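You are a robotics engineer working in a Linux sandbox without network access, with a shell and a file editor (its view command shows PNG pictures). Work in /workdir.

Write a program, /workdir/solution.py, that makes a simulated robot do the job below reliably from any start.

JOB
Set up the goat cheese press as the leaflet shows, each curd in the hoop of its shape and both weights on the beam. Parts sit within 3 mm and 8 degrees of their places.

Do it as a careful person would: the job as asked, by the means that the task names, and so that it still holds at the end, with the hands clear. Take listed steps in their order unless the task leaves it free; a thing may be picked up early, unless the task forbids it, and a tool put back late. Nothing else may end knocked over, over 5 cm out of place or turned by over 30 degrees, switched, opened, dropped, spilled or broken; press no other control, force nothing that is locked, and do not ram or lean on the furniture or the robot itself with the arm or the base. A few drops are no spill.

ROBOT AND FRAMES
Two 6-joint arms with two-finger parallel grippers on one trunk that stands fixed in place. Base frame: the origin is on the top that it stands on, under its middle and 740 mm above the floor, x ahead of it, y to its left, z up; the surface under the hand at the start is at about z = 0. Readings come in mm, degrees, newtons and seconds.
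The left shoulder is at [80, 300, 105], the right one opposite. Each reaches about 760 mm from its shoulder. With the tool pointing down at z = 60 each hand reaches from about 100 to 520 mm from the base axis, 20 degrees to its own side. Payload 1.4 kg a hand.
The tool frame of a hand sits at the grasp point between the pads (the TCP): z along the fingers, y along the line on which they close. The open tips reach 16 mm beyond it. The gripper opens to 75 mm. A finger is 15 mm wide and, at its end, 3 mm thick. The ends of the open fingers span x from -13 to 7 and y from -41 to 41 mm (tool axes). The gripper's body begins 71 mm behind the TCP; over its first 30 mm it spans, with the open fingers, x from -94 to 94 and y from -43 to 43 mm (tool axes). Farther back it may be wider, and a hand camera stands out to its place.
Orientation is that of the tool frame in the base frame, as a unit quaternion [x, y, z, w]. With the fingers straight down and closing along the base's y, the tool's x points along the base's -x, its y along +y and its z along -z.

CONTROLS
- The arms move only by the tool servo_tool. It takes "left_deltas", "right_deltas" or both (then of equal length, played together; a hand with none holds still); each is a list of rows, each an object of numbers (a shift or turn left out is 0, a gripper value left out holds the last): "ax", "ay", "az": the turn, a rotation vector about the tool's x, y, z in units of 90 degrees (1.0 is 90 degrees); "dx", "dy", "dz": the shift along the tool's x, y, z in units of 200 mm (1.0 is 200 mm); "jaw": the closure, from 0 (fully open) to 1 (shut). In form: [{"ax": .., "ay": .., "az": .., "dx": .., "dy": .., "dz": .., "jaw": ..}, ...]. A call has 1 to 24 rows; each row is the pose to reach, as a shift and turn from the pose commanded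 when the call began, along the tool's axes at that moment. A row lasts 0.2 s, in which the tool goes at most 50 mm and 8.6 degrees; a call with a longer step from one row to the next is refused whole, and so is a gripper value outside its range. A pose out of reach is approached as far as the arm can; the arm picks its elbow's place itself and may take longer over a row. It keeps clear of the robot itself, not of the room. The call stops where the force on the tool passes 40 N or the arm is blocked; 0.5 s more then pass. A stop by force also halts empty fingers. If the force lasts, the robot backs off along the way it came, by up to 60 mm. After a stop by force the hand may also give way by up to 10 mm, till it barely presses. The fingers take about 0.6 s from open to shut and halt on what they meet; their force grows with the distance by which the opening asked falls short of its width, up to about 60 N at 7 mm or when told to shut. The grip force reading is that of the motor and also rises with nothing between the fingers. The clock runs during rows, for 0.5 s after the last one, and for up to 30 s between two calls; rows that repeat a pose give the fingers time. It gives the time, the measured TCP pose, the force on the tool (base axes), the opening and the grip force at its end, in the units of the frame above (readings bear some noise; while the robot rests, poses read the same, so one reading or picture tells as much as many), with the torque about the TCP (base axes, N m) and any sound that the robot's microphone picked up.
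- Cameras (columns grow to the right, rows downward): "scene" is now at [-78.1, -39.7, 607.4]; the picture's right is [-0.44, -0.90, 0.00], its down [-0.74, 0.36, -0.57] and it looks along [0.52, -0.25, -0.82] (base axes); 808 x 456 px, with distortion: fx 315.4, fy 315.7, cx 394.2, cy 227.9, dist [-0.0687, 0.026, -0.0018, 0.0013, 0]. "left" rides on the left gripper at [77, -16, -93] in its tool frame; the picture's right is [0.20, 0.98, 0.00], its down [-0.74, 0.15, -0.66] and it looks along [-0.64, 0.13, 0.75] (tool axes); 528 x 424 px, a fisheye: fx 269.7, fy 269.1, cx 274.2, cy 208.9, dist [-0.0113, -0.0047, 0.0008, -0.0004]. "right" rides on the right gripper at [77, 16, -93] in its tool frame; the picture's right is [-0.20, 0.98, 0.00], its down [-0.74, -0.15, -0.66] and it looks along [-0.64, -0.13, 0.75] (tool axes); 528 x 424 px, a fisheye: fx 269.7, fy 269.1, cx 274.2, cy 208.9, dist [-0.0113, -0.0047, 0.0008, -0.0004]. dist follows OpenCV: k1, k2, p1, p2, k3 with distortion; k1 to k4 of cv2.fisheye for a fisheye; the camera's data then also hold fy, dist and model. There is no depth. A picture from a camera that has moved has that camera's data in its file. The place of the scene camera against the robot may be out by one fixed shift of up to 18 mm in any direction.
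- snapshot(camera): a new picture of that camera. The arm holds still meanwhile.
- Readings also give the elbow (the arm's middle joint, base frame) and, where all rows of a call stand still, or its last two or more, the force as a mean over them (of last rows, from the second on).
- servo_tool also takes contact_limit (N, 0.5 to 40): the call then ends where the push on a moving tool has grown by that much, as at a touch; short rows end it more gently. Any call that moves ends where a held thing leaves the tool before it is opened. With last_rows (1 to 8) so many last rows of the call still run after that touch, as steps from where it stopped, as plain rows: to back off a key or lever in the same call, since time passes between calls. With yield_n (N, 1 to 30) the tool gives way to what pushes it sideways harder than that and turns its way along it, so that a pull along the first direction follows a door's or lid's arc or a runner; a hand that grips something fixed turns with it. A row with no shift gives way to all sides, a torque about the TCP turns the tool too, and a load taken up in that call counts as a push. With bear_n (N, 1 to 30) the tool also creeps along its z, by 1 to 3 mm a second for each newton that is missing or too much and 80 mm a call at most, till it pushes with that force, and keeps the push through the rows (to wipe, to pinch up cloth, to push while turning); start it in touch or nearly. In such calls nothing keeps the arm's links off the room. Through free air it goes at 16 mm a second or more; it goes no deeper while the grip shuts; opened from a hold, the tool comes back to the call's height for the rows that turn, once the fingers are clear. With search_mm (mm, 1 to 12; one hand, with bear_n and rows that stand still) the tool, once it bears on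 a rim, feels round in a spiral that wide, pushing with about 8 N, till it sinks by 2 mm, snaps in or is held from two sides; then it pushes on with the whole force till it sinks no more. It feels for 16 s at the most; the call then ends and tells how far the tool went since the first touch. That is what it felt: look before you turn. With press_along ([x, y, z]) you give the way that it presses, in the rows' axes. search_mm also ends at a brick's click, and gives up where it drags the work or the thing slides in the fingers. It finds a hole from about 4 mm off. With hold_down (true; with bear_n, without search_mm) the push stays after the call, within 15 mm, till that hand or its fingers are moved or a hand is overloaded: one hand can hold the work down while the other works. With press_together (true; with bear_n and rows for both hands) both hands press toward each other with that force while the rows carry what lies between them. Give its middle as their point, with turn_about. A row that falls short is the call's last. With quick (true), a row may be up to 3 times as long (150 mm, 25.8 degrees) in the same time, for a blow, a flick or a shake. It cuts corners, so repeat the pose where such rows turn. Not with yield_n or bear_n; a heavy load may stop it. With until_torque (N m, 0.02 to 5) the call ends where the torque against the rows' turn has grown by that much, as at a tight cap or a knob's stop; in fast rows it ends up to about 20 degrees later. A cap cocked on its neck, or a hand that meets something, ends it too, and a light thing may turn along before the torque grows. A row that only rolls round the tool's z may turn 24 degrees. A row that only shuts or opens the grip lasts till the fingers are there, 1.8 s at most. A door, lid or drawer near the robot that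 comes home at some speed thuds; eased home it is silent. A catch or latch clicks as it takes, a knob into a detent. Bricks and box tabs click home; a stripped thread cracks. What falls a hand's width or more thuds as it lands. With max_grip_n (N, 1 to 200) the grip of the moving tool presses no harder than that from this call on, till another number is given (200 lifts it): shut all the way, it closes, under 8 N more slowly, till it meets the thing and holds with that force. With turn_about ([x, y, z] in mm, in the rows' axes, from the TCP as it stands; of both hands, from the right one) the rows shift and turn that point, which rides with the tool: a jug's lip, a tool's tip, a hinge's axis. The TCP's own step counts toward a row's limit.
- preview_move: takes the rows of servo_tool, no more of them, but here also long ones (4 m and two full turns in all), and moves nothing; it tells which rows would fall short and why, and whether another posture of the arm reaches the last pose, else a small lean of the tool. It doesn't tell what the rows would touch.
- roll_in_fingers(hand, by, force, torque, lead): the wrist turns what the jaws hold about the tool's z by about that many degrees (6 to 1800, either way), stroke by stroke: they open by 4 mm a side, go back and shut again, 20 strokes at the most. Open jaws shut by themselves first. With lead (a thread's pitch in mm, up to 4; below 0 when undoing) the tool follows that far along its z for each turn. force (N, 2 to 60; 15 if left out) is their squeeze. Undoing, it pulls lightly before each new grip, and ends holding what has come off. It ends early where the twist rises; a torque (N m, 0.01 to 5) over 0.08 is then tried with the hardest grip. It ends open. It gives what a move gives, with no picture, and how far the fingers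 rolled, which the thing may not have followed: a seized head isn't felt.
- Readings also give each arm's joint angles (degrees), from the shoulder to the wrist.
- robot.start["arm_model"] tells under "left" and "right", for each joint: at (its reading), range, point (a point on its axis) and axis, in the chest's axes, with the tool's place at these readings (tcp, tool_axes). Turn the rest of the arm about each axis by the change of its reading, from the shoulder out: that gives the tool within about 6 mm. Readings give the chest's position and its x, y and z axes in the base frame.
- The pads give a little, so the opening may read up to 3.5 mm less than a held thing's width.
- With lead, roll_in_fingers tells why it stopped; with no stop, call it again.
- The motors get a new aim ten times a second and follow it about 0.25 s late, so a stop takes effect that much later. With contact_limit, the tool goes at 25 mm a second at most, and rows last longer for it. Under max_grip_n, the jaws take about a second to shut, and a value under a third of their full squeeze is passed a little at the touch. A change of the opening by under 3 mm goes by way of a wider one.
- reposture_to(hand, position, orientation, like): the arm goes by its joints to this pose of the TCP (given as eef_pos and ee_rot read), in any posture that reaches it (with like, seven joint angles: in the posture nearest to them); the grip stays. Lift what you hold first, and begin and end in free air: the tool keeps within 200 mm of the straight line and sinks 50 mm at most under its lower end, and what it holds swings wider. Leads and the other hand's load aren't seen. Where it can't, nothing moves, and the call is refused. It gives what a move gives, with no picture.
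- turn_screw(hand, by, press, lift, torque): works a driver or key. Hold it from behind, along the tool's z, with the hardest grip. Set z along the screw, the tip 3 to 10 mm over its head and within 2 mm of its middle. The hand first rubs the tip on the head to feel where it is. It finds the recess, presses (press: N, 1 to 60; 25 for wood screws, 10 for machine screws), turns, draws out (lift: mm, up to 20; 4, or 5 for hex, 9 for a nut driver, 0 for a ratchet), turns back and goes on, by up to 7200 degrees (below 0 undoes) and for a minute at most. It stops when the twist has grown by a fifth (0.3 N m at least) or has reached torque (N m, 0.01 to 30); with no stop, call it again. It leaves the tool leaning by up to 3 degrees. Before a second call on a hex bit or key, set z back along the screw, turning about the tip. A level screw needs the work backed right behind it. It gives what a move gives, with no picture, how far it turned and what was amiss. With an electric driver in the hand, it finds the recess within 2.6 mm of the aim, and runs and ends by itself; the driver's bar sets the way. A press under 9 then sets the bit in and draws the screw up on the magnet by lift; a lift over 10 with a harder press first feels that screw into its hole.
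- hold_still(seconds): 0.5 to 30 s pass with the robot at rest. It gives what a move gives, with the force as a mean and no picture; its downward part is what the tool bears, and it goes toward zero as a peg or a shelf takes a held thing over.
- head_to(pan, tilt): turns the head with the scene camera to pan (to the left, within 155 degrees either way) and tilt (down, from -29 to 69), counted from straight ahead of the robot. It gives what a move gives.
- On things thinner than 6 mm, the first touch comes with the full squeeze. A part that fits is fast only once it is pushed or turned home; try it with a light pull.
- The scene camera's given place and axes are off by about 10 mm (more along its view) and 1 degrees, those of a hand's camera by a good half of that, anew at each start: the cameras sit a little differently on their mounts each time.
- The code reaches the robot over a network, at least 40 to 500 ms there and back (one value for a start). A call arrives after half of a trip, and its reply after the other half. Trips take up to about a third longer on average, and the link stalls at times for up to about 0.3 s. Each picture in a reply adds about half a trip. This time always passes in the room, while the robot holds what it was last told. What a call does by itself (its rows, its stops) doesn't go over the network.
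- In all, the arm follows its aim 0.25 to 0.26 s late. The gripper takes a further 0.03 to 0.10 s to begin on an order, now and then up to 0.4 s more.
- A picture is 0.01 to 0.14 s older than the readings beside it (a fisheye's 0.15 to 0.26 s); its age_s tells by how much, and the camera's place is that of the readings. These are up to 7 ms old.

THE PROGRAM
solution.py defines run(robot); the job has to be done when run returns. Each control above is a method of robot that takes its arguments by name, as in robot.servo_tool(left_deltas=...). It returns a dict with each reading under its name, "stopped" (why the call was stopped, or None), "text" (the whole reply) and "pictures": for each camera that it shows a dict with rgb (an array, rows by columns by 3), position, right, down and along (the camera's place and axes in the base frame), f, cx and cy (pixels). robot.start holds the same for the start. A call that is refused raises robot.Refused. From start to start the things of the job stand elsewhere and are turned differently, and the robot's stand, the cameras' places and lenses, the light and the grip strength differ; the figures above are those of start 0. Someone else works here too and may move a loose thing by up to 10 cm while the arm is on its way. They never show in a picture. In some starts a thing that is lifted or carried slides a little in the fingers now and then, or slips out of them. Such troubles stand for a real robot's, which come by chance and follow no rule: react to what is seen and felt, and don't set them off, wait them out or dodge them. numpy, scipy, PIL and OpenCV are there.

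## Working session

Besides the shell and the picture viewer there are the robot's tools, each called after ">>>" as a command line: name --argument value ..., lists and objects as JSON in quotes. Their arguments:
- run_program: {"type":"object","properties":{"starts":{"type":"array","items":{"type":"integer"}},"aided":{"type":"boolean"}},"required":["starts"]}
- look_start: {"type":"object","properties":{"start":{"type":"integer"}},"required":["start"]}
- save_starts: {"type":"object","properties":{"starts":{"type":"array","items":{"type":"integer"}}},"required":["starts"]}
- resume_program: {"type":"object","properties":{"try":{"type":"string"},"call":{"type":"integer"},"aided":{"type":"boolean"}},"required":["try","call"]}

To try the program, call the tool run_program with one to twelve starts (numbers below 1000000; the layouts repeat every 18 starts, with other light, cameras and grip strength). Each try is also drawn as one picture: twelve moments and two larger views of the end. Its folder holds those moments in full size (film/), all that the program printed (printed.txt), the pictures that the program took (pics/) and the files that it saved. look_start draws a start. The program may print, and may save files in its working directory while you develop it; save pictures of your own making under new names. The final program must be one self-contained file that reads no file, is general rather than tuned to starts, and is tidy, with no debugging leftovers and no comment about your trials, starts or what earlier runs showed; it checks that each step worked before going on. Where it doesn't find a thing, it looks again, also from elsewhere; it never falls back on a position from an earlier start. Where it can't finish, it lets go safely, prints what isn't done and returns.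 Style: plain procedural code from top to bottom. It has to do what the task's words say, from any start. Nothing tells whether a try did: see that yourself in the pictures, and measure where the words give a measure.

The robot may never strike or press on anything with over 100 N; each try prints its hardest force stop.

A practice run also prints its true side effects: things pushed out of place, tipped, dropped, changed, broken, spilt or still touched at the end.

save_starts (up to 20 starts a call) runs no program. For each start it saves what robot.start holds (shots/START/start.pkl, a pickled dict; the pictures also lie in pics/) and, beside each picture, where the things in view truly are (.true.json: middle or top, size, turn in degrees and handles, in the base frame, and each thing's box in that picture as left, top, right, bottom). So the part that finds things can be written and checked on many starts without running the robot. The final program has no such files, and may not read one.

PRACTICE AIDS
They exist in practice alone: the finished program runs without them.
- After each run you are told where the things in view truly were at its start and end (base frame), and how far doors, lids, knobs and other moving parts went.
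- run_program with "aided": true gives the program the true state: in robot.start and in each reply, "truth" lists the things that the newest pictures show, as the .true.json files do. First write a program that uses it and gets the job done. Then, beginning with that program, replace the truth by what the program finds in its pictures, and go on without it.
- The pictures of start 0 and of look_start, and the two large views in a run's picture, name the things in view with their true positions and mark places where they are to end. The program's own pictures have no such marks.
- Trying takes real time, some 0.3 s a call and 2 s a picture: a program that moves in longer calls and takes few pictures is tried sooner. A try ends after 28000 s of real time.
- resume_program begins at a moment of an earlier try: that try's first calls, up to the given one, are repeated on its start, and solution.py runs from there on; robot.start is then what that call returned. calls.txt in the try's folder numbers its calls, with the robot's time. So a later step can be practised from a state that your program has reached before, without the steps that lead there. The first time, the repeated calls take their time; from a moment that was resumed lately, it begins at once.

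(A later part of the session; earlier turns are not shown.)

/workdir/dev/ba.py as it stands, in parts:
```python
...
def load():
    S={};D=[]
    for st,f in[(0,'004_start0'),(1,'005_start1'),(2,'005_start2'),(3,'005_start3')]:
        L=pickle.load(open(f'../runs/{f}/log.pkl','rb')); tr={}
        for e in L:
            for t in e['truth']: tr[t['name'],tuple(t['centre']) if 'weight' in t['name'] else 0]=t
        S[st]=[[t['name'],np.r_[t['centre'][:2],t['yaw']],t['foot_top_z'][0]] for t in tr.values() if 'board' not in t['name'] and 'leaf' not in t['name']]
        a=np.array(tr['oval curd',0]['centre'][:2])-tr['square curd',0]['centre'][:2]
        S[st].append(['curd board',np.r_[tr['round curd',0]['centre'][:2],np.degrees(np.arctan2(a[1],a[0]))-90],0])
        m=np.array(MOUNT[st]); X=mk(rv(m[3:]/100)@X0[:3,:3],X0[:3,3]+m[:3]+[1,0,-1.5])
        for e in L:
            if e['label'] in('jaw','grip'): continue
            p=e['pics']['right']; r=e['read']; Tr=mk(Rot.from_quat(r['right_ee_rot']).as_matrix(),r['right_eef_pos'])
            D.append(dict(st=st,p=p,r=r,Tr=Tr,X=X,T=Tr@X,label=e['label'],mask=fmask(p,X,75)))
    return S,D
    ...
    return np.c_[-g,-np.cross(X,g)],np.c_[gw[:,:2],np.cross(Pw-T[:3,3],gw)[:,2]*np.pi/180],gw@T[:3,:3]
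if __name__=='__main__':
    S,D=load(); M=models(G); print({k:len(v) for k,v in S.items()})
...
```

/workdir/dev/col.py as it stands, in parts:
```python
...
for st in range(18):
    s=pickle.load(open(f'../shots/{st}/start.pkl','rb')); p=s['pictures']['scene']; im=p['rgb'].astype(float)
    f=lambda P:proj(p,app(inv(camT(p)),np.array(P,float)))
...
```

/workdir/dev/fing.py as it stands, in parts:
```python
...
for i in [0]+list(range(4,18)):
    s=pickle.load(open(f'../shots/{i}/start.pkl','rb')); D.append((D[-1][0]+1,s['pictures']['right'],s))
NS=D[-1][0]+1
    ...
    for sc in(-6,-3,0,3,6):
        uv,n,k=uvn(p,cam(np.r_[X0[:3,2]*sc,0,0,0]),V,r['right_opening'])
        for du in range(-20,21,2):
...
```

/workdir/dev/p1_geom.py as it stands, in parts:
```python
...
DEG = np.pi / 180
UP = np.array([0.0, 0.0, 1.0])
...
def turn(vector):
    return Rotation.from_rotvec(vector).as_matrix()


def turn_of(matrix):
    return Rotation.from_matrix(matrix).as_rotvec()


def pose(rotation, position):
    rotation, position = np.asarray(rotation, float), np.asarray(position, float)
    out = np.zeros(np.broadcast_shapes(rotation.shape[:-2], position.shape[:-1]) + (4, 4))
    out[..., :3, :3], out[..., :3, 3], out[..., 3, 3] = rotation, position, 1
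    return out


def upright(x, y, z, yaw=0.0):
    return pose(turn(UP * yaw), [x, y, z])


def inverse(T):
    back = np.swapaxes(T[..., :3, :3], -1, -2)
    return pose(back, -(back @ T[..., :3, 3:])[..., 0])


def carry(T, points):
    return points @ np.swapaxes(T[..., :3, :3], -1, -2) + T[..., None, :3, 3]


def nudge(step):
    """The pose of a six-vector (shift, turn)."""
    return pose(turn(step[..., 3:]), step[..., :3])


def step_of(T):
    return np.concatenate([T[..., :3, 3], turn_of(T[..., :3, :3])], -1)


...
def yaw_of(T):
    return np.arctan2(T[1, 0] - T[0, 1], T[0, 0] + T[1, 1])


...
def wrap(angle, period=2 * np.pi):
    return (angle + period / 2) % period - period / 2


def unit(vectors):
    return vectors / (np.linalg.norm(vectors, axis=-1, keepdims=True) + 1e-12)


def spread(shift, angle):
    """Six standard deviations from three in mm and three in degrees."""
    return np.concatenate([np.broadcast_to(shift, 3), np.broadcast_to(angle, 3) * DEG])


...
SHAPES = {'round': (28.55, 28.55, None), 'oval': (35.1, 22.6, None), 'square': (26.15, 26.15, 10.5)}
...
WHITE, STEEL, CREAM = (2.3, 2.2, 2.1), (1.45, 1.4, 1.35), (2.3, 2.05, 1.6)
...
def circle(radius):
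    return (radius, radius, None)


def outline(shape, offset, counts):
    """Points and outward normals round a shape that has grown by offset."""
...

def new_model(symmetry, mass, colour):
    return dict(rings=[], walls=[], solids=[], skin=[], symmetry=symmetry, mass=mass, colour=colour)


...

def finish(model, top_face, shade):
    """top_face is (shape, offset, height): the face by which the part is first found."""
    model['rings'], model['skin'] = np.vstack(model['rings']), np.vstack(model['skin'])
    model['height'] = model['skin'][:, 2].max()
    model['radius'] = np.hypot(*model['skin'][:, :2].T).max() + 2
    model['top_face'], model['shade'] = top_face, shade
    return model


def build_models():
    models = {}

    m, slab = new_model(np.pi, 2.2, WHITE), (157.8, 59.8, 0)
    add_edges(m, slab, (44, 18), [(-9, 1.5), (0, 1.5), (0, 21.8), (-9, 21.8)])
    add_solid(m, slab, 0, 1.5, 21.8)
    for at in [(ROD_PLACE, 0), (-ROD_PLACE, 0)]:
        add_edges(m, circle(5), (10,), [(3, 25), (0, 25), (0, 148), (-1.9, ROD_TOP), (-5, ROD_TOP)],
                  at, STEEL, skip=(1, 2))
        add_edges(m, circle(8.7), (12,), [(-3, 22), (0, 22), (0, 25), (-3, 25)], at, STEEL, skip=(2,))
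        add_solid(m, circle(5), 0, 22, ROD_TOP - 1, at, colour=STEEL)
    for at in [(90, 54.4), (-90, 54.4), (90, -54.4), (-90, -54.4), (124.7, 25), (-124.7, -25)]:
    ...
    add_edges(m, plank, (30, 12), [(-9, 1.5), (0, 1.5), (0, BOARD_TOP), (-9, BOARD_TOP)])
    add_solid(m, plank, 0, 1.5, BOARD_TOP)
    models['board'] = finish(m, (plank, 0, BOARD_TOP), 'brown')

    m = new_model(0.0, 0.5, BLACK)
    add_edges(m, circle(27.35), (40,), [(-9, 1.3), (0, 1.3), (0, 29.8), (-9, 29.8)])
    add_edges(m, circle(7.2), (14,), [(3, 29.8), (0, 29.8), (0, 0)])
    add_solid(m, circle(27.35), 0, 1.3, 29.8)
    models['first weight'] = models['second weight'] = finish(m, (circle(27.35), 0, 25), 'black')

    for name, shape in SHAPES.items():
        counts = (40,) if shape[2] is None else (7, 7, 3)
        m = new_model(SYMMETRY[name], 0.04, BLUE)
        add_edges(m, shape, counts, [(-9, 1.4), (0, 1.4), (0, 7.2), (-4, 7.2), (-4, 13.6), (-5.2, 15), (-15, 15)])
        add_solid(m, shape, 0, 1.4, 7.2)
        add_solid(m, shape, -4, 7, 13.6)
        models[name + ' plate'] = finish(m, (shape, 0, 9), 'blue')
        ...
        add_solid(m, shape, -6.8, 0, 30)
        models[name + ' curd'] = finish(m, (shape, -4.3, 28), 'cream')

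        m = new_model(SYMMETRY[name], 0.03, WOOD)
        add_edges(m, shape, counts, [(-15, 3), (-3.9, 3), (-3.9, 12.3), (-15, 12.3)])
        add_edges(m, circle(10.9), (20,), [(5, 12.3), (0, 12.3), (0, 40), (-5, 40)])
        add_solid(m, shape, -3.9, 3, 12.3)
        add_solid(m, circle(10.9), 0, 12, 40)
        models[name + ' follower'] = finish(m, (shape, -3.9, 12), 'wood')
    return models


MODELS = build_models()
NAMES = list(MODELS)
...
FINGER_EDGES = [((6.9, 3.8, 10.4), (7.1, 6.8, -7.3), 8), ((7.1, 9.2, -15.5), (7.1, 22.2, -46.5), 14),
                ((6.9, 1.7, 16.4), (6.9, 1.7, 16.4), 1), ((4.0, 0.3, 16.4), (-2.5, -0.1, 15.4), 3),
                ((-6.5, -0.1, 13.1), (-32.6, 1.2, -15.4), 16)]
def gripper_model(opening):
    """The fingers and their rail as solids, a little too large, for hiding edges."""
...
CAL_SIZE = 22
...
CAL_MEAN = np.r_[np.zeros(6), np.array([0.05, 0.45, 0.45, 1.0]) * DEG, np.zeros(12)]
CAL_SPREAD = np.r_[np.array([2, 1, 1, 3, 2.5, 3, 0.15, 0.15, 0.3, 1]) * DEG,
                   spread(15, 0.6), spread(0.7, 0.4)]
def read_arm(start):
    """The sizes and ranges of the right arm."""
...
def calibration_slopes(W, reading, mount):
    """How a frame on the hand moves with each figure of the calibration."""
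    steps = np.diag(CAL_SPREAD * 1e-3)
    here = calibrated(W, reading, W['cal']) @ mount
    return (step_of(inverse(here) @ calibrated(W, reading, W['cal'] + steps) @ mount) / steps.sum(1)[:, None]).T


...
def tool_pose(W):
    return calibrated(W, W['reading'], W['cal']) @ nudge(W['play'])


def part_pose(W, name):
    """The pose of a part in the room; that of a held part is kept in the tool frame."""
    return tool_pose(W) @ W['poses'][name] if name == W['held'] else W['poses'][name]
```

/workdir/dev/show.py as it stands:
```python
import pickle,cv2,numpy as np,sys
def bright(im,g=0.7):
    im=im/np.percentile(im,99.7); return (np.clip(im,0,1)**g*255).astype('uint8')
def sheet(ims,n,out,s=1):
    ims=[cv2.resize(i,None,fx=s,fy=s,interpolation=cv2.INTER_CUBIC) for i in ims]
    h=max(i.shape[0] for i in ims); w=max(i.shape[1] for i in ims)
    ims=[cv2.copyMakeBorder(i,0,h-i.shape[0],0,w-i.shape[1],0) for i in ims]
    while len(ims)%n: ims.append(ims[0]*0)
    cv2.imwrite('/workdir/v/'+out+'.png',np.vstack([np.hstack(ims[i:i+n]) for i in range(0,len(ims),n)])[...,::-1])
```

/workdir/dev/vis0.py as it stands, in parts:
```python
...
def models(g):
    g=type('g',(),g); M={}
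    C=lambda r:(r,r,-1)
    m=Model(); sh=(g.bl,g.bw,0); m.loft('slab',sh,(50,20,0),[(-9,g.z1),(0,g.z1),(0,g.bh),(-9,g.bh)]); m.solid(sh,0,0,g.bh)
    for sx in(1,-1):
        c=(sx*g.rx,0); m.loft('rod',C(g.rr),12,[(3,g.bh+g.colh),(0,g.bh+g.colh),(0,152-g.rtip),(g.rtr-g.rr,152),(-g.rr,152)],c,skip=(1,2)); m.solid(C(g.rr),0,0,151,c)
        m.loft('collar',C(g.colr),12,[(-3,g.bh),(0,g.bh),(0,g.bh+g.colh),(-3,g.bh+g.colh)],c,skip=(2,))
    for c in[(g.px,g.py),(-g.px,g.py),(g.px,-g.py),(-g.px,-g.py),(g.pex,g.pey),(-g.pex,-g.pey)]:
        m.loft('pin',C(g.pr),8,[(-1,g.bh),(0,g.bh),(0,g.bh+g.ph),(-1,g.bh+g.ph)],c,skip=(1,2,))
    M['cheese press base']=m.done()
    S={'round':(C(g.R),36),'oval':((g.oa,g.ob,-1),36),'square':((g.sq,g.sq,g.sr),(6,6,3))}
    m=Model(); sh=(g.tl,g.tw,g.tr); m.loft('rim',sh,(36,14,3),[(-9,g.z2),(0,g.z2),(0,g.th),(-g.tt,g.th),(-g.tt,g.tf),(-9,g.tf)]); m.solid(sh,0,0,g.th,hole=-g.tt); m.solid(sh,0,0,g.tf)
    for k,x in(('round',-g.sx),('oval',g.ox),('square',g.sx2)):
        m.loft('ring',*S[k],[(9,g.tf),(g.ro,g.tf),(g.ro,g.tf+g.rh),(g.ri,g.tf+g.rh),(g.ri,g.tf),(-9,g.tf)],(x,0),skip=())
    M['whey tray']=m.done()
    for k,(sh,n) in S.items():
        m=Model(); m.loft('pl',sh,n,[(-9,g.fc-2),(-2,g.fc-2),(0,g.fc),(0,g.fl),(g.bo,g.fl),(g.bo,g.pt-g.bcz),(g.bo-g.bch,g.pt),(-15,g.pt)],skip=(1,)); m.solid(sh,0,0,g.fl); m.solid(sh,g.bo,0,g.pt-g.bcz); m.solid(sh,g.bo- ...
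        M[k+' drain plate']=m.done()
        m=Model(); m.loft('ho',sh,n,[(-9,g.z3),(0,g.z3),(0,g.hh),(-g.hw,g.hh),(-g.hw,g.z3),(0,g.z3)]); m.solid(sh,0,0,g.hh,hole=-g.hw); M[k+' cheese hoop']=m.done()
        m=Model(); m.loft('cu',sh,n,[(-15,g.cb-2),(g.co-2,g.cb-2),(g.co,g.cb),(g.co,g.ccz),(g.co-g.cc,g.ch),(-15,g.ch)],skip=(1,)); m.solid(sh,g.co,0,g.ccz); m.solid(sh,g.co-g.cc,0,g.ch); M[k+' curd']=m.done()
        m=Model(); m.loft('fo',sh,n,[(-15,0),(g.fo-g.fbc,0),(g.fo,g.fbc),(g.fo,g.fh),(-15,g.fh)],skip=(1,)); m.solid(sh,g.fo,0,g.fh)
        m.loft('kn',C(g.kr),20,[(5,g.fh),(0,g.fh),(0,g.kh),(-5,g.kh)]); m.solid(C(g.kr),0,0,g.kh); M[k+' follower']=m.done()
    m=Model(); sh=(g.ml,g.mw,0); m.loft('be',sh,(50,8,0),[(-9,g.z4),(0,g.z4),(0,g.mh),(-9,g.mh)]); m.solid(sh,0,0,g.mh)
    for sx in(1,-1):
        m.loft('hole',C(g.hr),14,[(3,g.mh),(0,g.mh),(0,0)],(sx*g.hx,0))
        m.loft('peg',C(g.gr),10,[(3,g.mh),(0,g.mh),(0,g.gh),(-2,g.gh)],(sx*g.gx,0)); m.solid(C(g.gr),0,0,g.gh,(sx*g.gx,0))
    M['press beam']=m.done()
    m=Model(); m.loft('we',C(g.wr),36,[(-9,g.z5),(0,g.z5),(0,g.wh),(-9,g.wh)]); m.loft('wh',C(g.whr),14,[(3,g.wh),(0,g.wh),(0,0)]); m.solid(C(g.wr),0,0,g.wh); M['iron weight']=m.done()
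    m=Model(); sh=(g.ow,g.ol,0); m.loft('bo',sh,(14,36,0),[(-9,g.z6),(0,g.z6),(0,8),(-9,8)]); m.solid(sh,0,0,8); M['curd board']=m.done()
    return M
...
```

View /workdir/v/a.png

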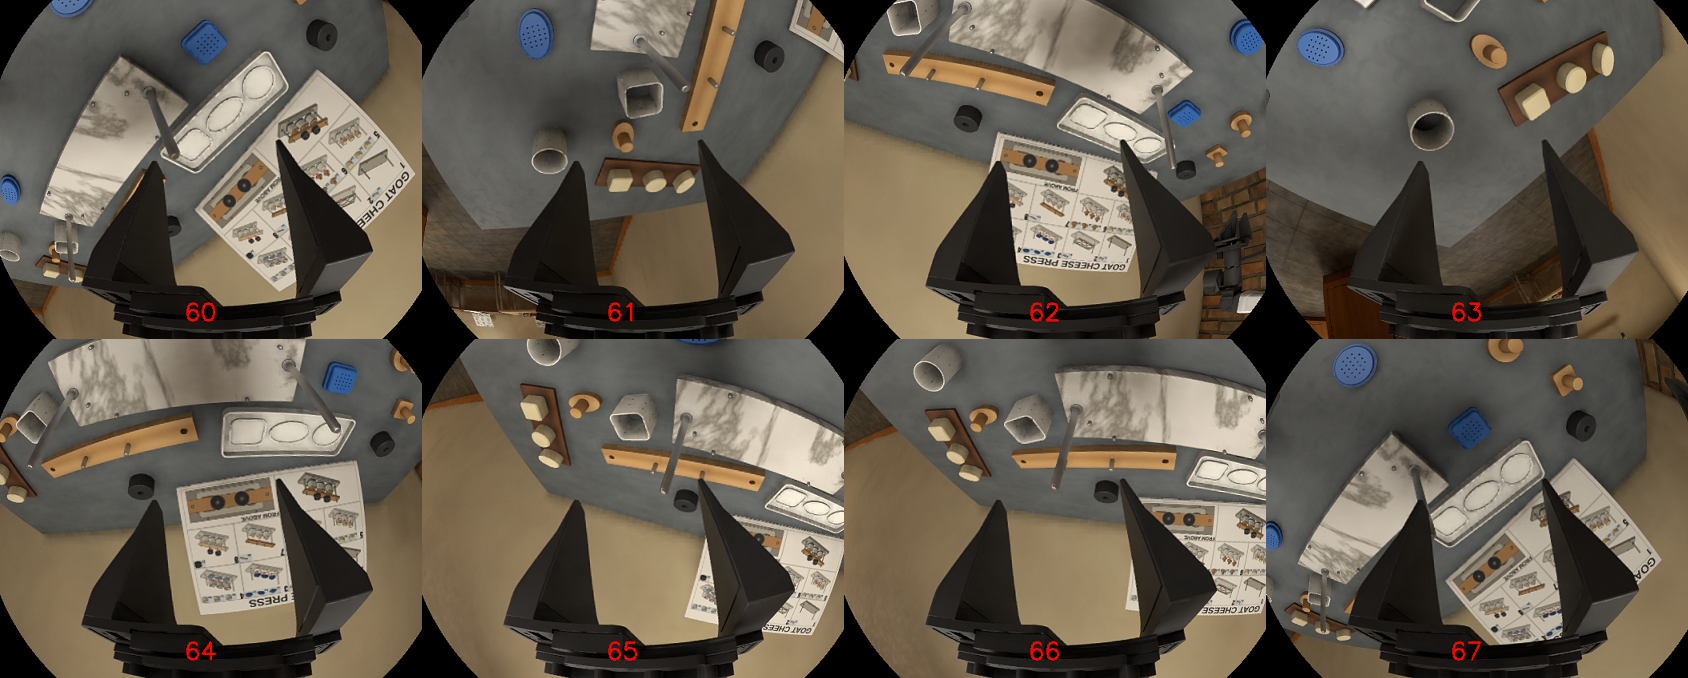

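```bash
cd /workdir/dev; python3 - <<'E'
s=open('p1_geom.py').read()
s=s.replace('''def build_models():
    models = {}

''','''def leaflet_model():
    """A sheet that leans back along its own y, with its foot on the x axis."""
    m, up_sheet = new_model(2 * np.pi, 0.1, WHITE), np.array([0, 190.0, 264.0])
    face = unit(np.cross([1, 0, 0], up_sheet))
    corners = np.array([(-210, 0, 1), (210, 0, 1), (210, 0, 1), (-210, 0, 1)]) + np.outer([0, 0, 1, 1], up_sheet)
    planes = [np.r_[face, -face @ corners[0] + 0.5], np.r_[-face, face @ corners[0] - 60]]
    for a, b in zip(corners, np.roll(corners, -1, 0)):
        out = unit(np.cross(b - a, face))
        points = np.linspace(a, b, 32)[1:-1]
        m['rings'].append(np.hstack([points, np.tile(np.r_[unit(b - a), -face, face, WHITE], (30, 1))]))
        m['skin'].append(points)
        planes.append(np.r_[out, -out @ a + 0.5])
    m['solids'].append(dict(planes=np.array(planes), hole=None, colour=WHITE))
    return finish(m, ((210, 20, 0), 0, 0), 'white')


def build_models():
    models = {'leaflet': leaflet_model()}

''')
open('p1_geom.py','w').write(s)
E
cat > p2_see.py <<'E'
from p1_geom import *


# ---------------------------------------------------------------- pictures and edges

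def view_of(picture):
    """A picture made ready for matching."""
    view = {key: picture[key] for key in ('f', 'fy', 'cx', 'cy', 'dist')}
    view['hand'] = picture['model'] == 'fisheye'
    view['image'] = cv2.GaussianBlur(picture['rgb'].astype(np.float32), (0, 0), 0.6)
    view['soft'] = cv2.GaussianBlur(np.log(view['image'] + 8), (0, 0), 1.2)
    axes = np.array([picture['right'], picture['down'], picture['along']]).T
    view['given'] = pose(turn(turn_of(axes)), picture['position'])
    return view


def project(view, X):
    """The pixels of points in the camera's frame."""
    d, x, y, z = view['dist'], X[..., 0], X[..., 1], X[..., 2]
    if view['hand']:
        r = np.hypot(x, y) + 1e-9
        t = np.arctan2(r, z)
        scale = t * np.polyval([d[3], d[2], d[1], d[0], 1], t * t) / r
        x, y = x * scale, y * scale
    else:
        x, y = x / np.maximum(z, 1), y / np.maximum(z, 1)
        r2 = x * x + y * y
        k = np.polyval([d[4], d[1], d[0], 1], r2)
        x, y = (x * k + 2 * d[2] * x * y + d[3] * (r2 + 2 * x * x), y * k + d[2] * (r2 + 2 * y * y) + 2 * d[3] * x * y)
    return np.stack([view['f'] * x + view['cx'], view['fy'] * y + view['cy']], -1)


def in_picture(view, X):
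    uv, size = project(view, X), np.array(view['image'].shape[1::-1])
    return (unit(X)[..., 2] > (0.52 if view['hand'] else 0.4)) & ((uv > 3) & (uv < size - 4)).all(-1)


def sample(image, uv):
    return cv2.remap(image, uv.astype(np.float32), None, cv2.INTER_LINEAR, borderMode=cv2.BORDER_REPLICATE)


def camera_pose(W, view):
    return tool_pose(W) @ W['mount'] if view['hand'] else W['scene']


def shade(upward):
    """How bright a face is, by how far it looks up."""
    return 0.62 + np.where(upward > 0, 0.38, 0.3) * upward


def through(planes, points, ways):
    """Where lines enter and leave a convex solid, and by which face they leave it."""
    slope = ways @ planes[:, :3].T
    at = -(points @ planes[:, :3].T + planes[:, 3]) / np.where(np.abs(slope) < 1e-9, 1e-9, slope)
    exits = np.where(slope > -1e-9, at, 1e6)
    return np.where(slope > -1e-9, -1e6, at).max(1), exits.min(1), exits.argmin(1)


def bodies(W, view):
    """Everything that can hide a thing, as (model, pose)."""
    found = [(MODELS[name], part_pose(W, name)) for name in W['poses'] if name not in W['missing']]
    return found + [(gripper_model(W['opening']), tool_pose(W))] * view['hand']


def cast(things, points, eye):
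    """Tells which points are hidden from the eye, and the colour of what lies behind each."""
    ways, lengths = unit(eye - points), np.linalg.norm(eye - points, axis=1)
    nearest, colours = np.full(len(points), -1e4), np.ones((len(points), 3))
    for model, T in things:
        middle = T[:3, 3] + T[:3, 2] * model['height'] / 2
        near = np.flatnonzero(np.linalg.norm(np.cross(middle - points, ways), axis=1)
                              < np.hypot(model['radius'], model['height'] / 2))
        local, way = carry(inverse(T), points[near]), ways[near] @ T[:3, :3]
        for solid in model['solids'] if len(near) else []:
            enter, leave, face = through(solid['planes'], local, way)
            upward = solid['planes'][face, 2]
            if solid['hole'] is not None:
                hole_enter, hole_leave, _ = through(solid['hole'], local, way)
                inside = (hole_leave >= leave) & (hole_enter < leave)
                leave, upward = np.where(inside, hole_enter, leave), np.where(inside, -0.5, upward)
            hit = (np.minimum(leave, lengths[near]) > enter) & (leave > nearest[near])
            nearest[near[hit]] = leave[hit]
            colours[near[hit]] = np.outer(shade(upward[hit]), solid['colour'])
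    return nearest > 0.3, colours


def model_edges(model, eye):
    """Edge points that face the eye: places, tangents and the colours on both sides (nan: background)."""
    points, tangents, below, above, colour = np.split(model['rings'], 5, axis=1)
    facing = [(unit(eye - points) * normals).sum(1, keepdims=True) for normals in (below, above)]
    sides = [np.where(f > 0, shade(normals[:, 2:]) * colour, np.nan) for f, normals in zip(facing, (below, above))]
    rows = [np.hstack([points, tangents] + sides)[np.maximum(*facing)[:, 0] > 0.12]]
    for places, normals, heights, colour in model['walls']:
        f = ((eye[:2] - places) * normals).sum(1)
        g = np.roll(f, -1)
        for i in np.flatnonzero((f > 0) != (g > 0)):
            at = places[i] + (places[(i + 1) % len(f)] - places[i]) * f[i] / (f[i] - g[i])
            rest = np.r_[0, 0, 1 if f[i] > 0 else -1, [np.nan] * 3, shade(0) * np.array(colour)]
            rows.append([np.r_[at, z, rest] for z in heights])
    return np.split(np.vstack(rows), 4, axis=1)


def visible_edges(W, view, name, seen_as):
    """The edges of a part that show when it has the pose seen_as in the camera, and their share of all."""
    camera, model = camera_pose(W, view), MODELS[name]
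    points, tangents, first, second = model_edges(model, inverse(seen_as)[:3, 3])
    T, eye = camera @ seen_as, camera[:3, 3]
    own, behind = cast([(model, T)], carry(T, points), eye)
    keep = ~own & in_picture(view, carry(seen_as, points))
    others = bodies({**W, 'missing': W['missing'] | {name}}, view)
    hidden, behind = cast(others + [(model, T)], carry(T, points[keep]), eye)
    first, second = (np.where(np.isnan(side[keep]), behind, side[keep]) for side in (first, second))
    contrast = (second - first) / (first + second).mean(1, keepdims=True) * 2
    good = ~hidden & (np.linalg.norm(contrast, axis=1) > 0.2)
    return dict(points=points[keep][good], tangents=tangents[keep][good], contrast=contrast[good],
                share=(~hidden).sum() / max((~own).sum(), 1))


def edge_slopes(view, edges, seen_as):
    """Pixels and normals of edge points, and how they move along these with a nudge of their part."""
    X = carry(seen_as, edges['points'])
    uv = project(view, X)
    moves = (project(view, X[:, None] + 0.01 * seen_as[:3, :3].T) - uv[:, None]) / 0.01
    along = unit(np.einsum('nij,ni->nj', moves, edges['tangents']))
    normals = along[:, ::-1] * [1, -1]
    slopes = np.einsum('nij,nj->ni', moves, normals)
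    return uv, normals, np.hstack([slopes, np.cross(edges['points'], slopes)])


def measure_edges(view, edges, uv, normals, reach):
    """How far along its normal each edge lies in the picture, and how strong it is there."""
    s = np.arange(-reach - 0.75, reach + 0.76, 0.25)
    lines, side = uv[:, None] + normals[:, None] * s[:, None], normals[:, None, ::-1] * [1, -1]
    profile = sum(sample(view['image'], lines + side * k) for k in (-1, 0, 1)) / 3
    rise = ((profile[:, 6:] - profile[:, :-6]) * unit(edges['contrast'])[:, None]).sum(2)
    rise, s = rise / (profile.mean((1, 2)) + 8)[:, None], s[4:-4]
    before, here, after = rise[:, :-2], rise[:, 1:-1], rise[:, 2:]
    peaks = np.where((here >= after) & (here > before), here, 0)
    best = np.arange(len(uv)), (peaks * np.exp(-(s / reach) ** 2)).argmax(1)
    a, b, c = before[best], here[best], after[best]
    return s[best[1]] + np.clip((a - c) / np.minimum(a - 2 * b + c, -1e-9), -1, 1) / 8, np.maximum(peaks[best], 0)


def coarse_step(view, edges, seen_as, prior):
    """Searches a grid over the directions in which the pose is too uncertain for edges to be followed."""
    few = {key: edges[key][::len(edges['points']) // 90 + 1] for key in ('points', 'tangents', 'contrast')}
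    uv, normals, slopes = edge_slopes(view, few, seen_as)
    root = np.linalg.cholesky(prior)
    pixels, directions = np.linalg.eigh(root.T @ slopes.T @ slopes @ root / len(uv))
    pixels = np.sqrt(np.maximum(pixels, 0))
    if pixels.max() < 0.6:
        return np.zeros(6)
    spacing = 1.2
    while np.prod(2 * (3 * pixels // spacing) + 1) > 12000:
        spacing *= 1.1
    ticks = [np.arange(-(3 * p // spacing), 3 * p // spacing + 1) * spacing / max(p, 1e-6) for p in pixels]
    grid = np.stack(np.meshgrid(*ticks), -1).reshape(-1, 6)
    grid = grid[(grid ** 2).sum(1) < 12]
    steps = grid @ (root @ directions).T
    uv = project(view, carry(seen_as @ nudge(steps), few['points']))
    wide = normals * max(1.3, 0.7 * spacing)
    rise = ((sample(view['soft'], uv + wide) - sample(view['soft'], uv - wide)) * unit(few['contrast'])).sum(2)
    return steps[(np.clip(rise, -0.1, 0.3).mean(1) - 0.002 * (grid ** 2).sum(1)).argmax()]


def follow_edges(view, edges, seen_as, prior, step, reaches):
    """Nudges a pose till its edges lie on those of the picture.

    Gives the nudge, the information in the edges and the share of them that fit."""
    for reach in reaches:
        uv, normals, slopes = edge_slopes(view, edges, seen_as @ nudge(step))
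        offsets, strength = measure_edges(view, edges, uv, normals, reach)
        change = np.zeros(6)
        for _ in range(4):
            misfit = offsets - slopes @ change
            weights = np.clip(strength / 0.2, 0, 1) / (1 + (misfit * 3 / reach) ** 2) / 0.7 ** 2
            information = slopes.T @ (slopes * weights[:, None])
            change = np.linalg.solve(np.eye(6) + prior @ information, prior @ slopes.T @ (weights * offsets) - step)
        step = step_of(nudge(step) @ nudge(change))
    expected = np.minimum(np.linalg.norm(edges['contrast'], axis=1), 1)
    fits = (np.abs(misfit) < 1.1) & (strength > 0.03 + 0.08 * expected)
    return step, information, (fits * expected).sum() / expected.sum()


# ---------------------------------------------------------------- the filter

CAL, PLAY, SCENE = slice(0, CAL_SIZE), slice(CAL_SIZE, CAL_SIZE + 6), slice(CAL_SIZE + 6, CAL_SIZE + 12)
SLOTS = {name: slice(CAL_SIZE + 12 + 6 * i, CAL_SIZE + 18 + 6 * i) for i, name in enumerate(NAMES)}
STATE_SIZE = CAL_SIZE + 12 + 6 * len(NAMES)
PLAY_SPREAD = spread(0.7, 0.2)
LYING = spread([6, 6, 0.2], [0.1, 0.1, 6])
GOOD_FIT = 0.68


def adjoint(T):
    """Carries a nudge of the frame T into the frame in which T is given."""
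    R = T[:3, :3]
    return np.block([[R, np.cross(T[:3, 3], R.T).T], [0 * R, R]])


def loosened(W, slot, deviations):
    """A copy of the state in which one pose has this uncertainty and no tie to the rest."""
    cov = W['cov'].copy()
    cov[slot, :] = cov[:, slot] = 0
    cov[slot, slot] = np.diag(deviations ** 2)
    return {**W, 'cov': cov}


def with_part(W, name, T, deviations):
    return {**loosened(W, SLOTS[name], deviations), 'poses': {**W['poses'], name: T}, 'missing': W['missing'] - {name}}


def shaken(W, slot, deviations):
    """A copy of the state in which one pose may have changed by this much."""
    cov = W['cov'].copy()
    cov[slot, slot] += np.diag(deviations ** 2)
    return {**W, 'cov': cov}


def advanced(W, change):
    return {**W, 'cal': W['cal'] + change[CAL], 'play': W['play'] + change[PLAY],
            'scene': W['scene'] @ nudge(change[SCENE]),
            'poses': {name: T @ nudge(change[SLOTS[name]]) for name, T in W['poses'].items()}}


def pose_in_camera(W, view, name):
    return inverse(camera_pose(W, view)) @ part_pose(W, name)


def view_slopes(W, view, name):
    """How the pose of a part in the camera is nudged by each figure of the state."""
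    camera = np.zeros((6, STATE_SIZE))
    if not view['hand']:
        camera[:, SCENE] = np.eye(6)
    elif name != W['held']:
        camera[:, CAL] = calibration_slopes(W, W['reading'], W['mount'])
        camera[:, PLAY] = adjoint(inverse(W['mount']))
    slopes = -adjoint(inverse(pose_in_camera(W, view, name))) @ camera
    slopes[:, SLOTS[name]] = np.eye(6)
    return slopes


def match_part(W, view, name):
    """Fits one part to a picture. Gives the new state and how well it fits, or None if too little shows."""
    seen_as, model = pose_in_camera(W, view, name), MODELS[name]
    edges = visible_edges(W, view, name, seen_as)
    if len(edges['points']) < 14:
        return None
    slopes = view_slopes(W, view, name)
    distance = np.linalg.norm(carry(seen_as, edges['points']), axis=1).mean()
    blur = 0.1 + distance / 1200
    floor = np.diag(np.r_[[blur] * 3, [blur / model['radius']] * 3] ** 2)
    prior = slopes @ W['cov'] @ slopes.T + floor
    step = follow_edges(view, edges, seen_as, prior, coarse_step(view, edges, seen_as, prior), (3, 2.5))[0]
    edges = visible_edges(W, view, name, seen_as @ nudge(step))
    if len(edges['points']) < 14:
        return None
    step, information, support = follow_edges(view, edges, seen_as, prior, step, (2.5, 2, 2))
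    pull, ties = np.linalg.solve(prior, step), W['cov'] @ slopes.T
    goal, new = seen_as @ nudge(step - floor @ pull), advanced(W, ties @ pull)
    for _ in range(2 if step @ pull > 0.01 else 0):
        new = advanced(new, ties @ np.linalg.solve(prior, step_of(inverse(pose_in_camera(new, view, name)) @ goal)))
    cov = W['cov'] - ties @ np.linalg.solve(np.eye(6) + information @ prior, information) @ ties.T
    new['cov'] = (cov + cov.T) / 2
    return dict(state=new, support=support, surprise=step @ pull, share=edges['share'], count=len(edges['points']))


def convincing(match):
    return match is not None and match['support'] > GOOD_FIT and match['surprise'] < 22


def fit_mount(W, view):
    """Finds how the camera sits on the hand from the outline of the open fingers."""
    rows = []
    for side in (1, -1):
        for i, (a, b, count) in enumerate(FINGER_EDGES):
            points = (np.linspace(a, b, count) + [0, W['opening'] / 2, 0]) * [1, side, 1]
            way = unit(np.subtract(b, a)) * [1, side, 1] if count > 1 else np.array([0, -side, 0])
            rows.append(np.c_[points, np.tile(way * side * (1 if i < 2 else -1), (count, 1))])
    points, tangents = np.split(np.vstack(rows), 2, axis=1)
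    edges = dict(points=points, tangents=tangents, contrast=-np.ones_like(points))
    seen_as, across = inverse(W['given mount']), adjoint(W['given mount'])
    prior = across @ np.diag(spread(5, 0.6) ** 2) @ across.T
    step = coarse_step(view, edges, seen_as, prior)
    step, _, support = follow_edges(view, edges, seen_as, prior, step, (6, 4, 3, 2, 2))
    return inverse(seen_as @ nudge(step)), support


# ---------------------------------------------------------------- finding parts

AREA, CELL = np.array([[-20.0, -880.0], [720.0, 300.0]]), 2.5
CELLS = np.stack(np.meshgrid(*[np.arange(a, b, CELL) for a, b in AREA.T]), -1)


def ground_height(W, places, but=()):
    """The height of the highest known thing over each place of the table."""
    heights = np.zeros(len(places))
    for name in set(W['poses']) - W['missing'] - {W['held'], *but}:
        T = W['poses'][name]
        local = carry(inverse(T), np.c_[places, 0 * heights])
        for solid in MODELS[name]['solids']:
            if name != 'tray' or solid['hole'] is None:
                enter, leave, _ = through(solid['planes'], local, np.tile(T[2, :3], (len(places), 1)))
                heights = np.where(leave > enter, np.maximum(heights, leave), heights)
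    return heights


def table_colour(W, view):
    places = CELLS[::10, ::10].reshape(-1, 2)
    points = np.c_[places, 0 * places[:, 0]][(np.abs(places - [320, -280]) < [240, 440]).all(1)]
    camera = camera_pose(W, view)
    points = points[in_picture(view, carry(inverse(camera), points))]
    points = points[~cast(bodies(W, view), points, camera[:3, 3])[0]]
    if len(points) < 20:
        return None
    return np.median(sample(view['image'], project(view, carry(inverse(camera), points))[None])[0], axis=0)


def likeness_map(W, view, colour, height):
    """How much each cell of a level plane at this height looks like a top face of this colour."""
    if 'table' not in view:
        view['table'] = table_colour(W, view)
    key = colour, round(height)
    if key not in view and view['table'] is not None:
        X = carry(inverse(camera_pose(W, view)), np.dstack([CELLS, np.full(CELLS.shape[:2], height)]))
        off = np.log((sample(view['image'], project(view, X)) + 2) / (view['table'] * colour + 2))
        bright = off.mean(2)
        tint = ((off - bright[..., None]) ** 2).sum(2)
        view[key] = (np.exp(-tint / 0.05 - (bright / 0.42) ** 2) * in_picture(view, X)).astype(np.float32)
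    return view.get(key)


def template(model, yaw):
    """A kernel that answers to the part's top face: positive on it, negative round it."""
    shape, offset, _ = model['top_face']
    half = int((np.hypot(*shape[:2]) + 10) / CELL)

    def filled(grown):
        points = outline(shape, offset + grown, (32,) if shape[2] is None else (9, 9, 4))[0]
        if shape[2] == 0:
            points = np.array([(1, 1), (-1, 1), (-1, -1), (1, -1)]) * (np.array(shape[:2]) + grown)
        fine = (points @ turn(UP * yaw)[:2, :2].T / CELL + half + 0.5) * 3 - 0.5
        image = cv2.fillConvexPoly(np.zeros((6 * half + 3,) * 2, np.float32), np.int32(fine * 16), 1, shift=4)
        return cv2.resize(image, (2 * half + 1,) * 2, interpolation=cv2.INTER_AREA)
    if model['shade'] == 'rim':
        on, off = filled(1.5) - filled(-1.5), filled(7) - filled(3) + filled(-3) - filled(-7)
    else:
        on, off = filled(0) - filled(-14), filled(8) - filled(1)
    return on / on.sum() - off / off.sum()


def candidates(W, view, name, floor):
    """Poses, best first, at which a part may stand on a floor of this height."""
    model = MODELS[name]
    likeness = likeness_map(W, view, model['colour'], floor + model['top_face'][2])
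    if likeness is None:
        return []
    period = min(model['symmetry'], np.pi)
    yaws = np.linspace(0, period, max(1, int(period * model['radius'] / 9)), endpoint=False) - period
    best, best_yaw = np.zeros_like(likeness), np.zeros_like(likeness)
    for yaw in yaws:
        score = cv2.filter2D(likeness, -1, template(model, yaw), borderType=cv2.BORDER_CONSTANT)
        best_yaw[score > best] = yaw
        best = np.maximum(best, score)
    peaks = (best > 0.13) & (best == cv2.dilate(best, np.ones((13, 13))))
    places, scores, yaws = CELLS[peaks], best[peaks], best_yaw[peaks]
    free = np.abs(ground_height(W, places, [name]) - floor) < 3
    poses = [upright(*places[i], floor, yaws[i]) for i in np.argsort(-scores) if free[i]]
    return [T @ upright(0, -20, 0) for T in poses] if name == 'leaflet' else poses


def find_part(W, view, name, floors):
    """The best match of a part whose place isn't known."""
    found = []
    for floor in floors:
        tried = 0
        for T in candidates(W, view, name, floor)[:10]:
            angle = np.clip(300 / MODELS[name]['radius'], 2, 8)
            match = match_part(with_part(W, name, T, spread([3, 3, 0.2], [0.1, 0.1, angle])), view, name)
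            if match is None or match['share'] < 0.55:
                continue
            if convincing(match):
                found.append(match)
            tried += 1
            if tried == 3 or match['support'] > 0.9:
                break
    return max(found, key=lambda match: match['support'], default=None)
E
cat > t_see.py <<'E'
import sys,json,pickle,time,glob
from p2_see import *
from show import sheet
TN={'base':'cheese press base','tray':'whey tray','beam':'press beam','board':'curd board','leaflet':'cheese press leaflet','first weight':'iron weight','second weight':'iron weight'}
for s_ in SHAPES: TN.update({s_+' plate':s_+' drain plate',s_+' hoop':s_+' cheese hoop',s_+' curd':s_+' curd',s_+' follower':s_+' follower'})
def read_pose(r): return pose(Rotation.from_quat(r['right_ee_rot']).as_matrix(),r['right_eef_pos'])
def overlay(W,view,pic,scale=1.5,names=None):
    im=pic['rgb']/np.percentile(pic['rgb'],99.7); im=(np.clip(im,0,1)**.7*255).astype('uint8'); im=cv2.resize(im,None,fx=scale,fy=scale,interpolation=cv2.INTER_CUBIC)
    for n in names or W['poses']:
        sa=pose_in_camera(W,view,n); e=visible_edges(W,view,n,sa)
        if len(e['points'])==0: continue
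        uv,nr,_=edge_slopes(view,e,sa); o,st=measure_edges(view,e,uv,nr,2); ex=np.minimum(np.linalg.norm(e['contrast'],axis=1),1)
        for u,ok in zip(uv,(abs(o)<1.1)&(st>.03+.08*ex)): cv2.circle(im,tuple(np.round(((u+.5)*scale-.5)*16).astype(int)),16,(0,255,0) if ok else (255,0,0),-1,cv2.LINE_AA,4)
    return im
def err(W,n,truth):
    ts=[t for t in truth if t['name']==TN[n]]
    if not ts: return None
    T=part_pose(W,n); c=T[:3,3]+T[:3,2]*MODELS[n]['height']/2; t=min(ts,key=lambda t:np.hypot(*(c[:2]-t['centre'][:2]))); sy=MODELS[n]['symmetry']
    return np.r_[c-t['centre'],wrap(yaw_of(T)-t['yaw']*DEG,sy)/DEG if sy else 0]
def fresh(s):
    W=dict(arm=read_arm(s),cal=CAL_MEAN.copy(),load=0.,play=np.zeros(6),reading=read_pose(s),opening=s['right_opening'],poses={},held=None,missing=set())
    W['given mount']=W['mount']=inverse(W['reading'])@view_of(s['pictures']['right'])['given']; W['scene']=view_of(s['pictures']['scene'])['given']
    d=np.zeros(STATE_SIZE); d[CAL]=CAL_SPREAD; d[PLAY]=PLAY_SPREAD; d[SCENE]=spread(10,.8); W['cov']=np.diag(d**2); return W
if __name__=='__main__':
    ims=[]
    for i in eval(sys.argv[1]):
        s=pickle.load(open(f'../shots/{i}/start.pkl','rb')); truth=json.load(open(f'../shots/{i}/pics/000_scene.true.json'))['things']
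        W=fresh(s); t0=time.time(); m,sup=fit_mount(W,view_of(s['pictures']['right'])); out=f"{i} mount {(m[:3,3]-W['mount'][:3,3]).round(1)} {sup:.2f} "
        view=view_of(s['pictures']['scene'])
        for n in NAMES:
            f=find_part(W,view,n,(8,) if 'curd' in n else (0,))
            if f:
                W=f['state']; e=err(W,n,truth); out+=f"{n}:{f['support']:.2f}"+('' if e is not None and np.hypot(*e[:2])<35 or n in('leaflet','board') else f'!!{e}')+' '
            elif any(t['name']==TN[n] for t in truth): out+=f'[{n}] '
        print(out,round(time.time()-t0,1)); ims.append(overlay(W,view,s['pictures']['scene'])[30:540,180:1030])
    sheet(ims[:4],2,'a')
E
export OMP_NUM_THREADS=1; python3 t_see.py '[0,1,2,3]'
```

```text
0 mount [-4.6  4.2  3.7] 0.04 leaflet:0.81 [base] [tray] [beam] board:0.84 first weight:0.96!![66.14660074  3.30849371 -1.08700692  0.        ] [second weight] round plate:0.81!![53.61194748 -3.53249523 -1.18398641  0.        ] round hoop:0.95!![ 5.18931686e+01 -1.39215142e+01  1.52549866e-02  0.00000000e+00] round curd:0.90!![ 6.14875606e+01 -2.63648047e+01  1.57632529e-02  0.00000000e+00] round follower:0.92!![ 5.63245397e+01 -5.95377907e-01  1.27332915e-02  0.00000000e+00] [oval plate] oval hoop:0.99!![ 5.22945699e+01 -2.09960187e+00  1.51468029e-02 -1.66928701e-01] oval curd:0.89!![ 6.75235500e+01 -2.95966383e+01  1.02443099e-03 -1.08602903e+00] oval follower:0.73!![ 1.96673282e+01  7.63653008e+02 -1.34438613e-02 -7.89079894e+01] square plate:0.73!![59.10303459 -4.4975362  -1.20105281  0.2030577 ] [square hoop] square curd:0.89!![ 5.70155281e+01 -2.23033969e+01  4.77427467e-03 -7.87235577e-01] [square follower]  7.0
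1 mount [-4.9  5.5  7.3] 0.10 base:0.87 tray:0.94 beam:0.99 first weight:0.92!![  76.77434769 -539.15291045   -1.12163834    0.        ] second weight:0.94 round plate:0.79 [round hoop] [round curd] round follower:0.91 [oval plate] oval hoop:0.99 [oval curd] oval follower:0.68!![-7.39658063e+01  7.70620017e+02 -8.73621143e-03 -5.17724181e+01] square plate:0.78 square hoop:0.80 [square curd] square follower:0.77!![ 5.91783446e+01 -7.84482737e+02 -4.29453538e-02  3.85889725e+01]  7.1
2 mount [  2.9 -13.4   0. ] 0.13 leaflet:0.78 [base] [tray] beam:0.78!![ 5.09999621e+01 -1.47129350e+01  4.45050215e-02  1.73865072e+00] [board] first weight:0.95!![40.61466103  8.66103815 -1.08336902  0.        ] second weight:0.94!![ 65.45795021 -24.40607905  -1.09319669   0.        ] round plate:0.81 [round hoop] round follower:0.89 [oval plate] oval hoop:0.97 [oval curd] oval follower:0.75!![ 7.88519528e+01  7.28880155e+02 -1.85344302e-02 -5.95306343e+01] square plate:0.81!![ 3.71861209e+01 -1.89628129e+00 -1.19764298e+00 -3.41202419e-02] [square hoop] [square follower]  5.2
3 mount [-13.7   5.2   3.8] 0.17 base:0.81!![-14.21909685  49.44446952  -0.50293544   0.51632166] tray:0.91!![-15.66524554  51.57592003  -0.49592779   0.29237664] [beam] board:0.82 first weight:0.95!![-13.06964131  53.70923775  -1.10491236   0.        ] [second weight] round plate:0.83!![-14.34159574  49.96773149  -1.20199678   0.        ] round hoop:0.92!![-1.30054528e+01  4.94407033e+01  8.59394606e-03  0.00000000e+00] round curd:0.90!![-1.26346813e+01  5.31092943e+01  4.91602396e-04  0.00000000e+00] round follower:0.91!![-1.45975842e+01  5.26774385e+01  3.77809299e-03  0.00000000e+00] [oval plate] oval hoop:0.98!![-1.48513684e+01  5.19537214e+01  1.38344126e-02 -4.05275559e-01] oval curd:0.90!![-1.31711987e+01  5.41570987e+01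  3.08521617e-03  7.16929842e-01] oval follower:0.95!![-1.30156181e+01  5.08820856e+01 -4.11173714e-03  1.61984310e+00] square plate:0.74!![-14.14946386  51.1189761   -1.2061033    0.71340303] [square hoop] square curd:0.88!![-1.26091799e+01  5.06117086e+01 -6.78146649e-04  1.16791125e+00] square follower:0.95!![-1.49866831e+01  5.33441978e+01  1.01674739e-02 -1.65104679e-01]  5.0
```

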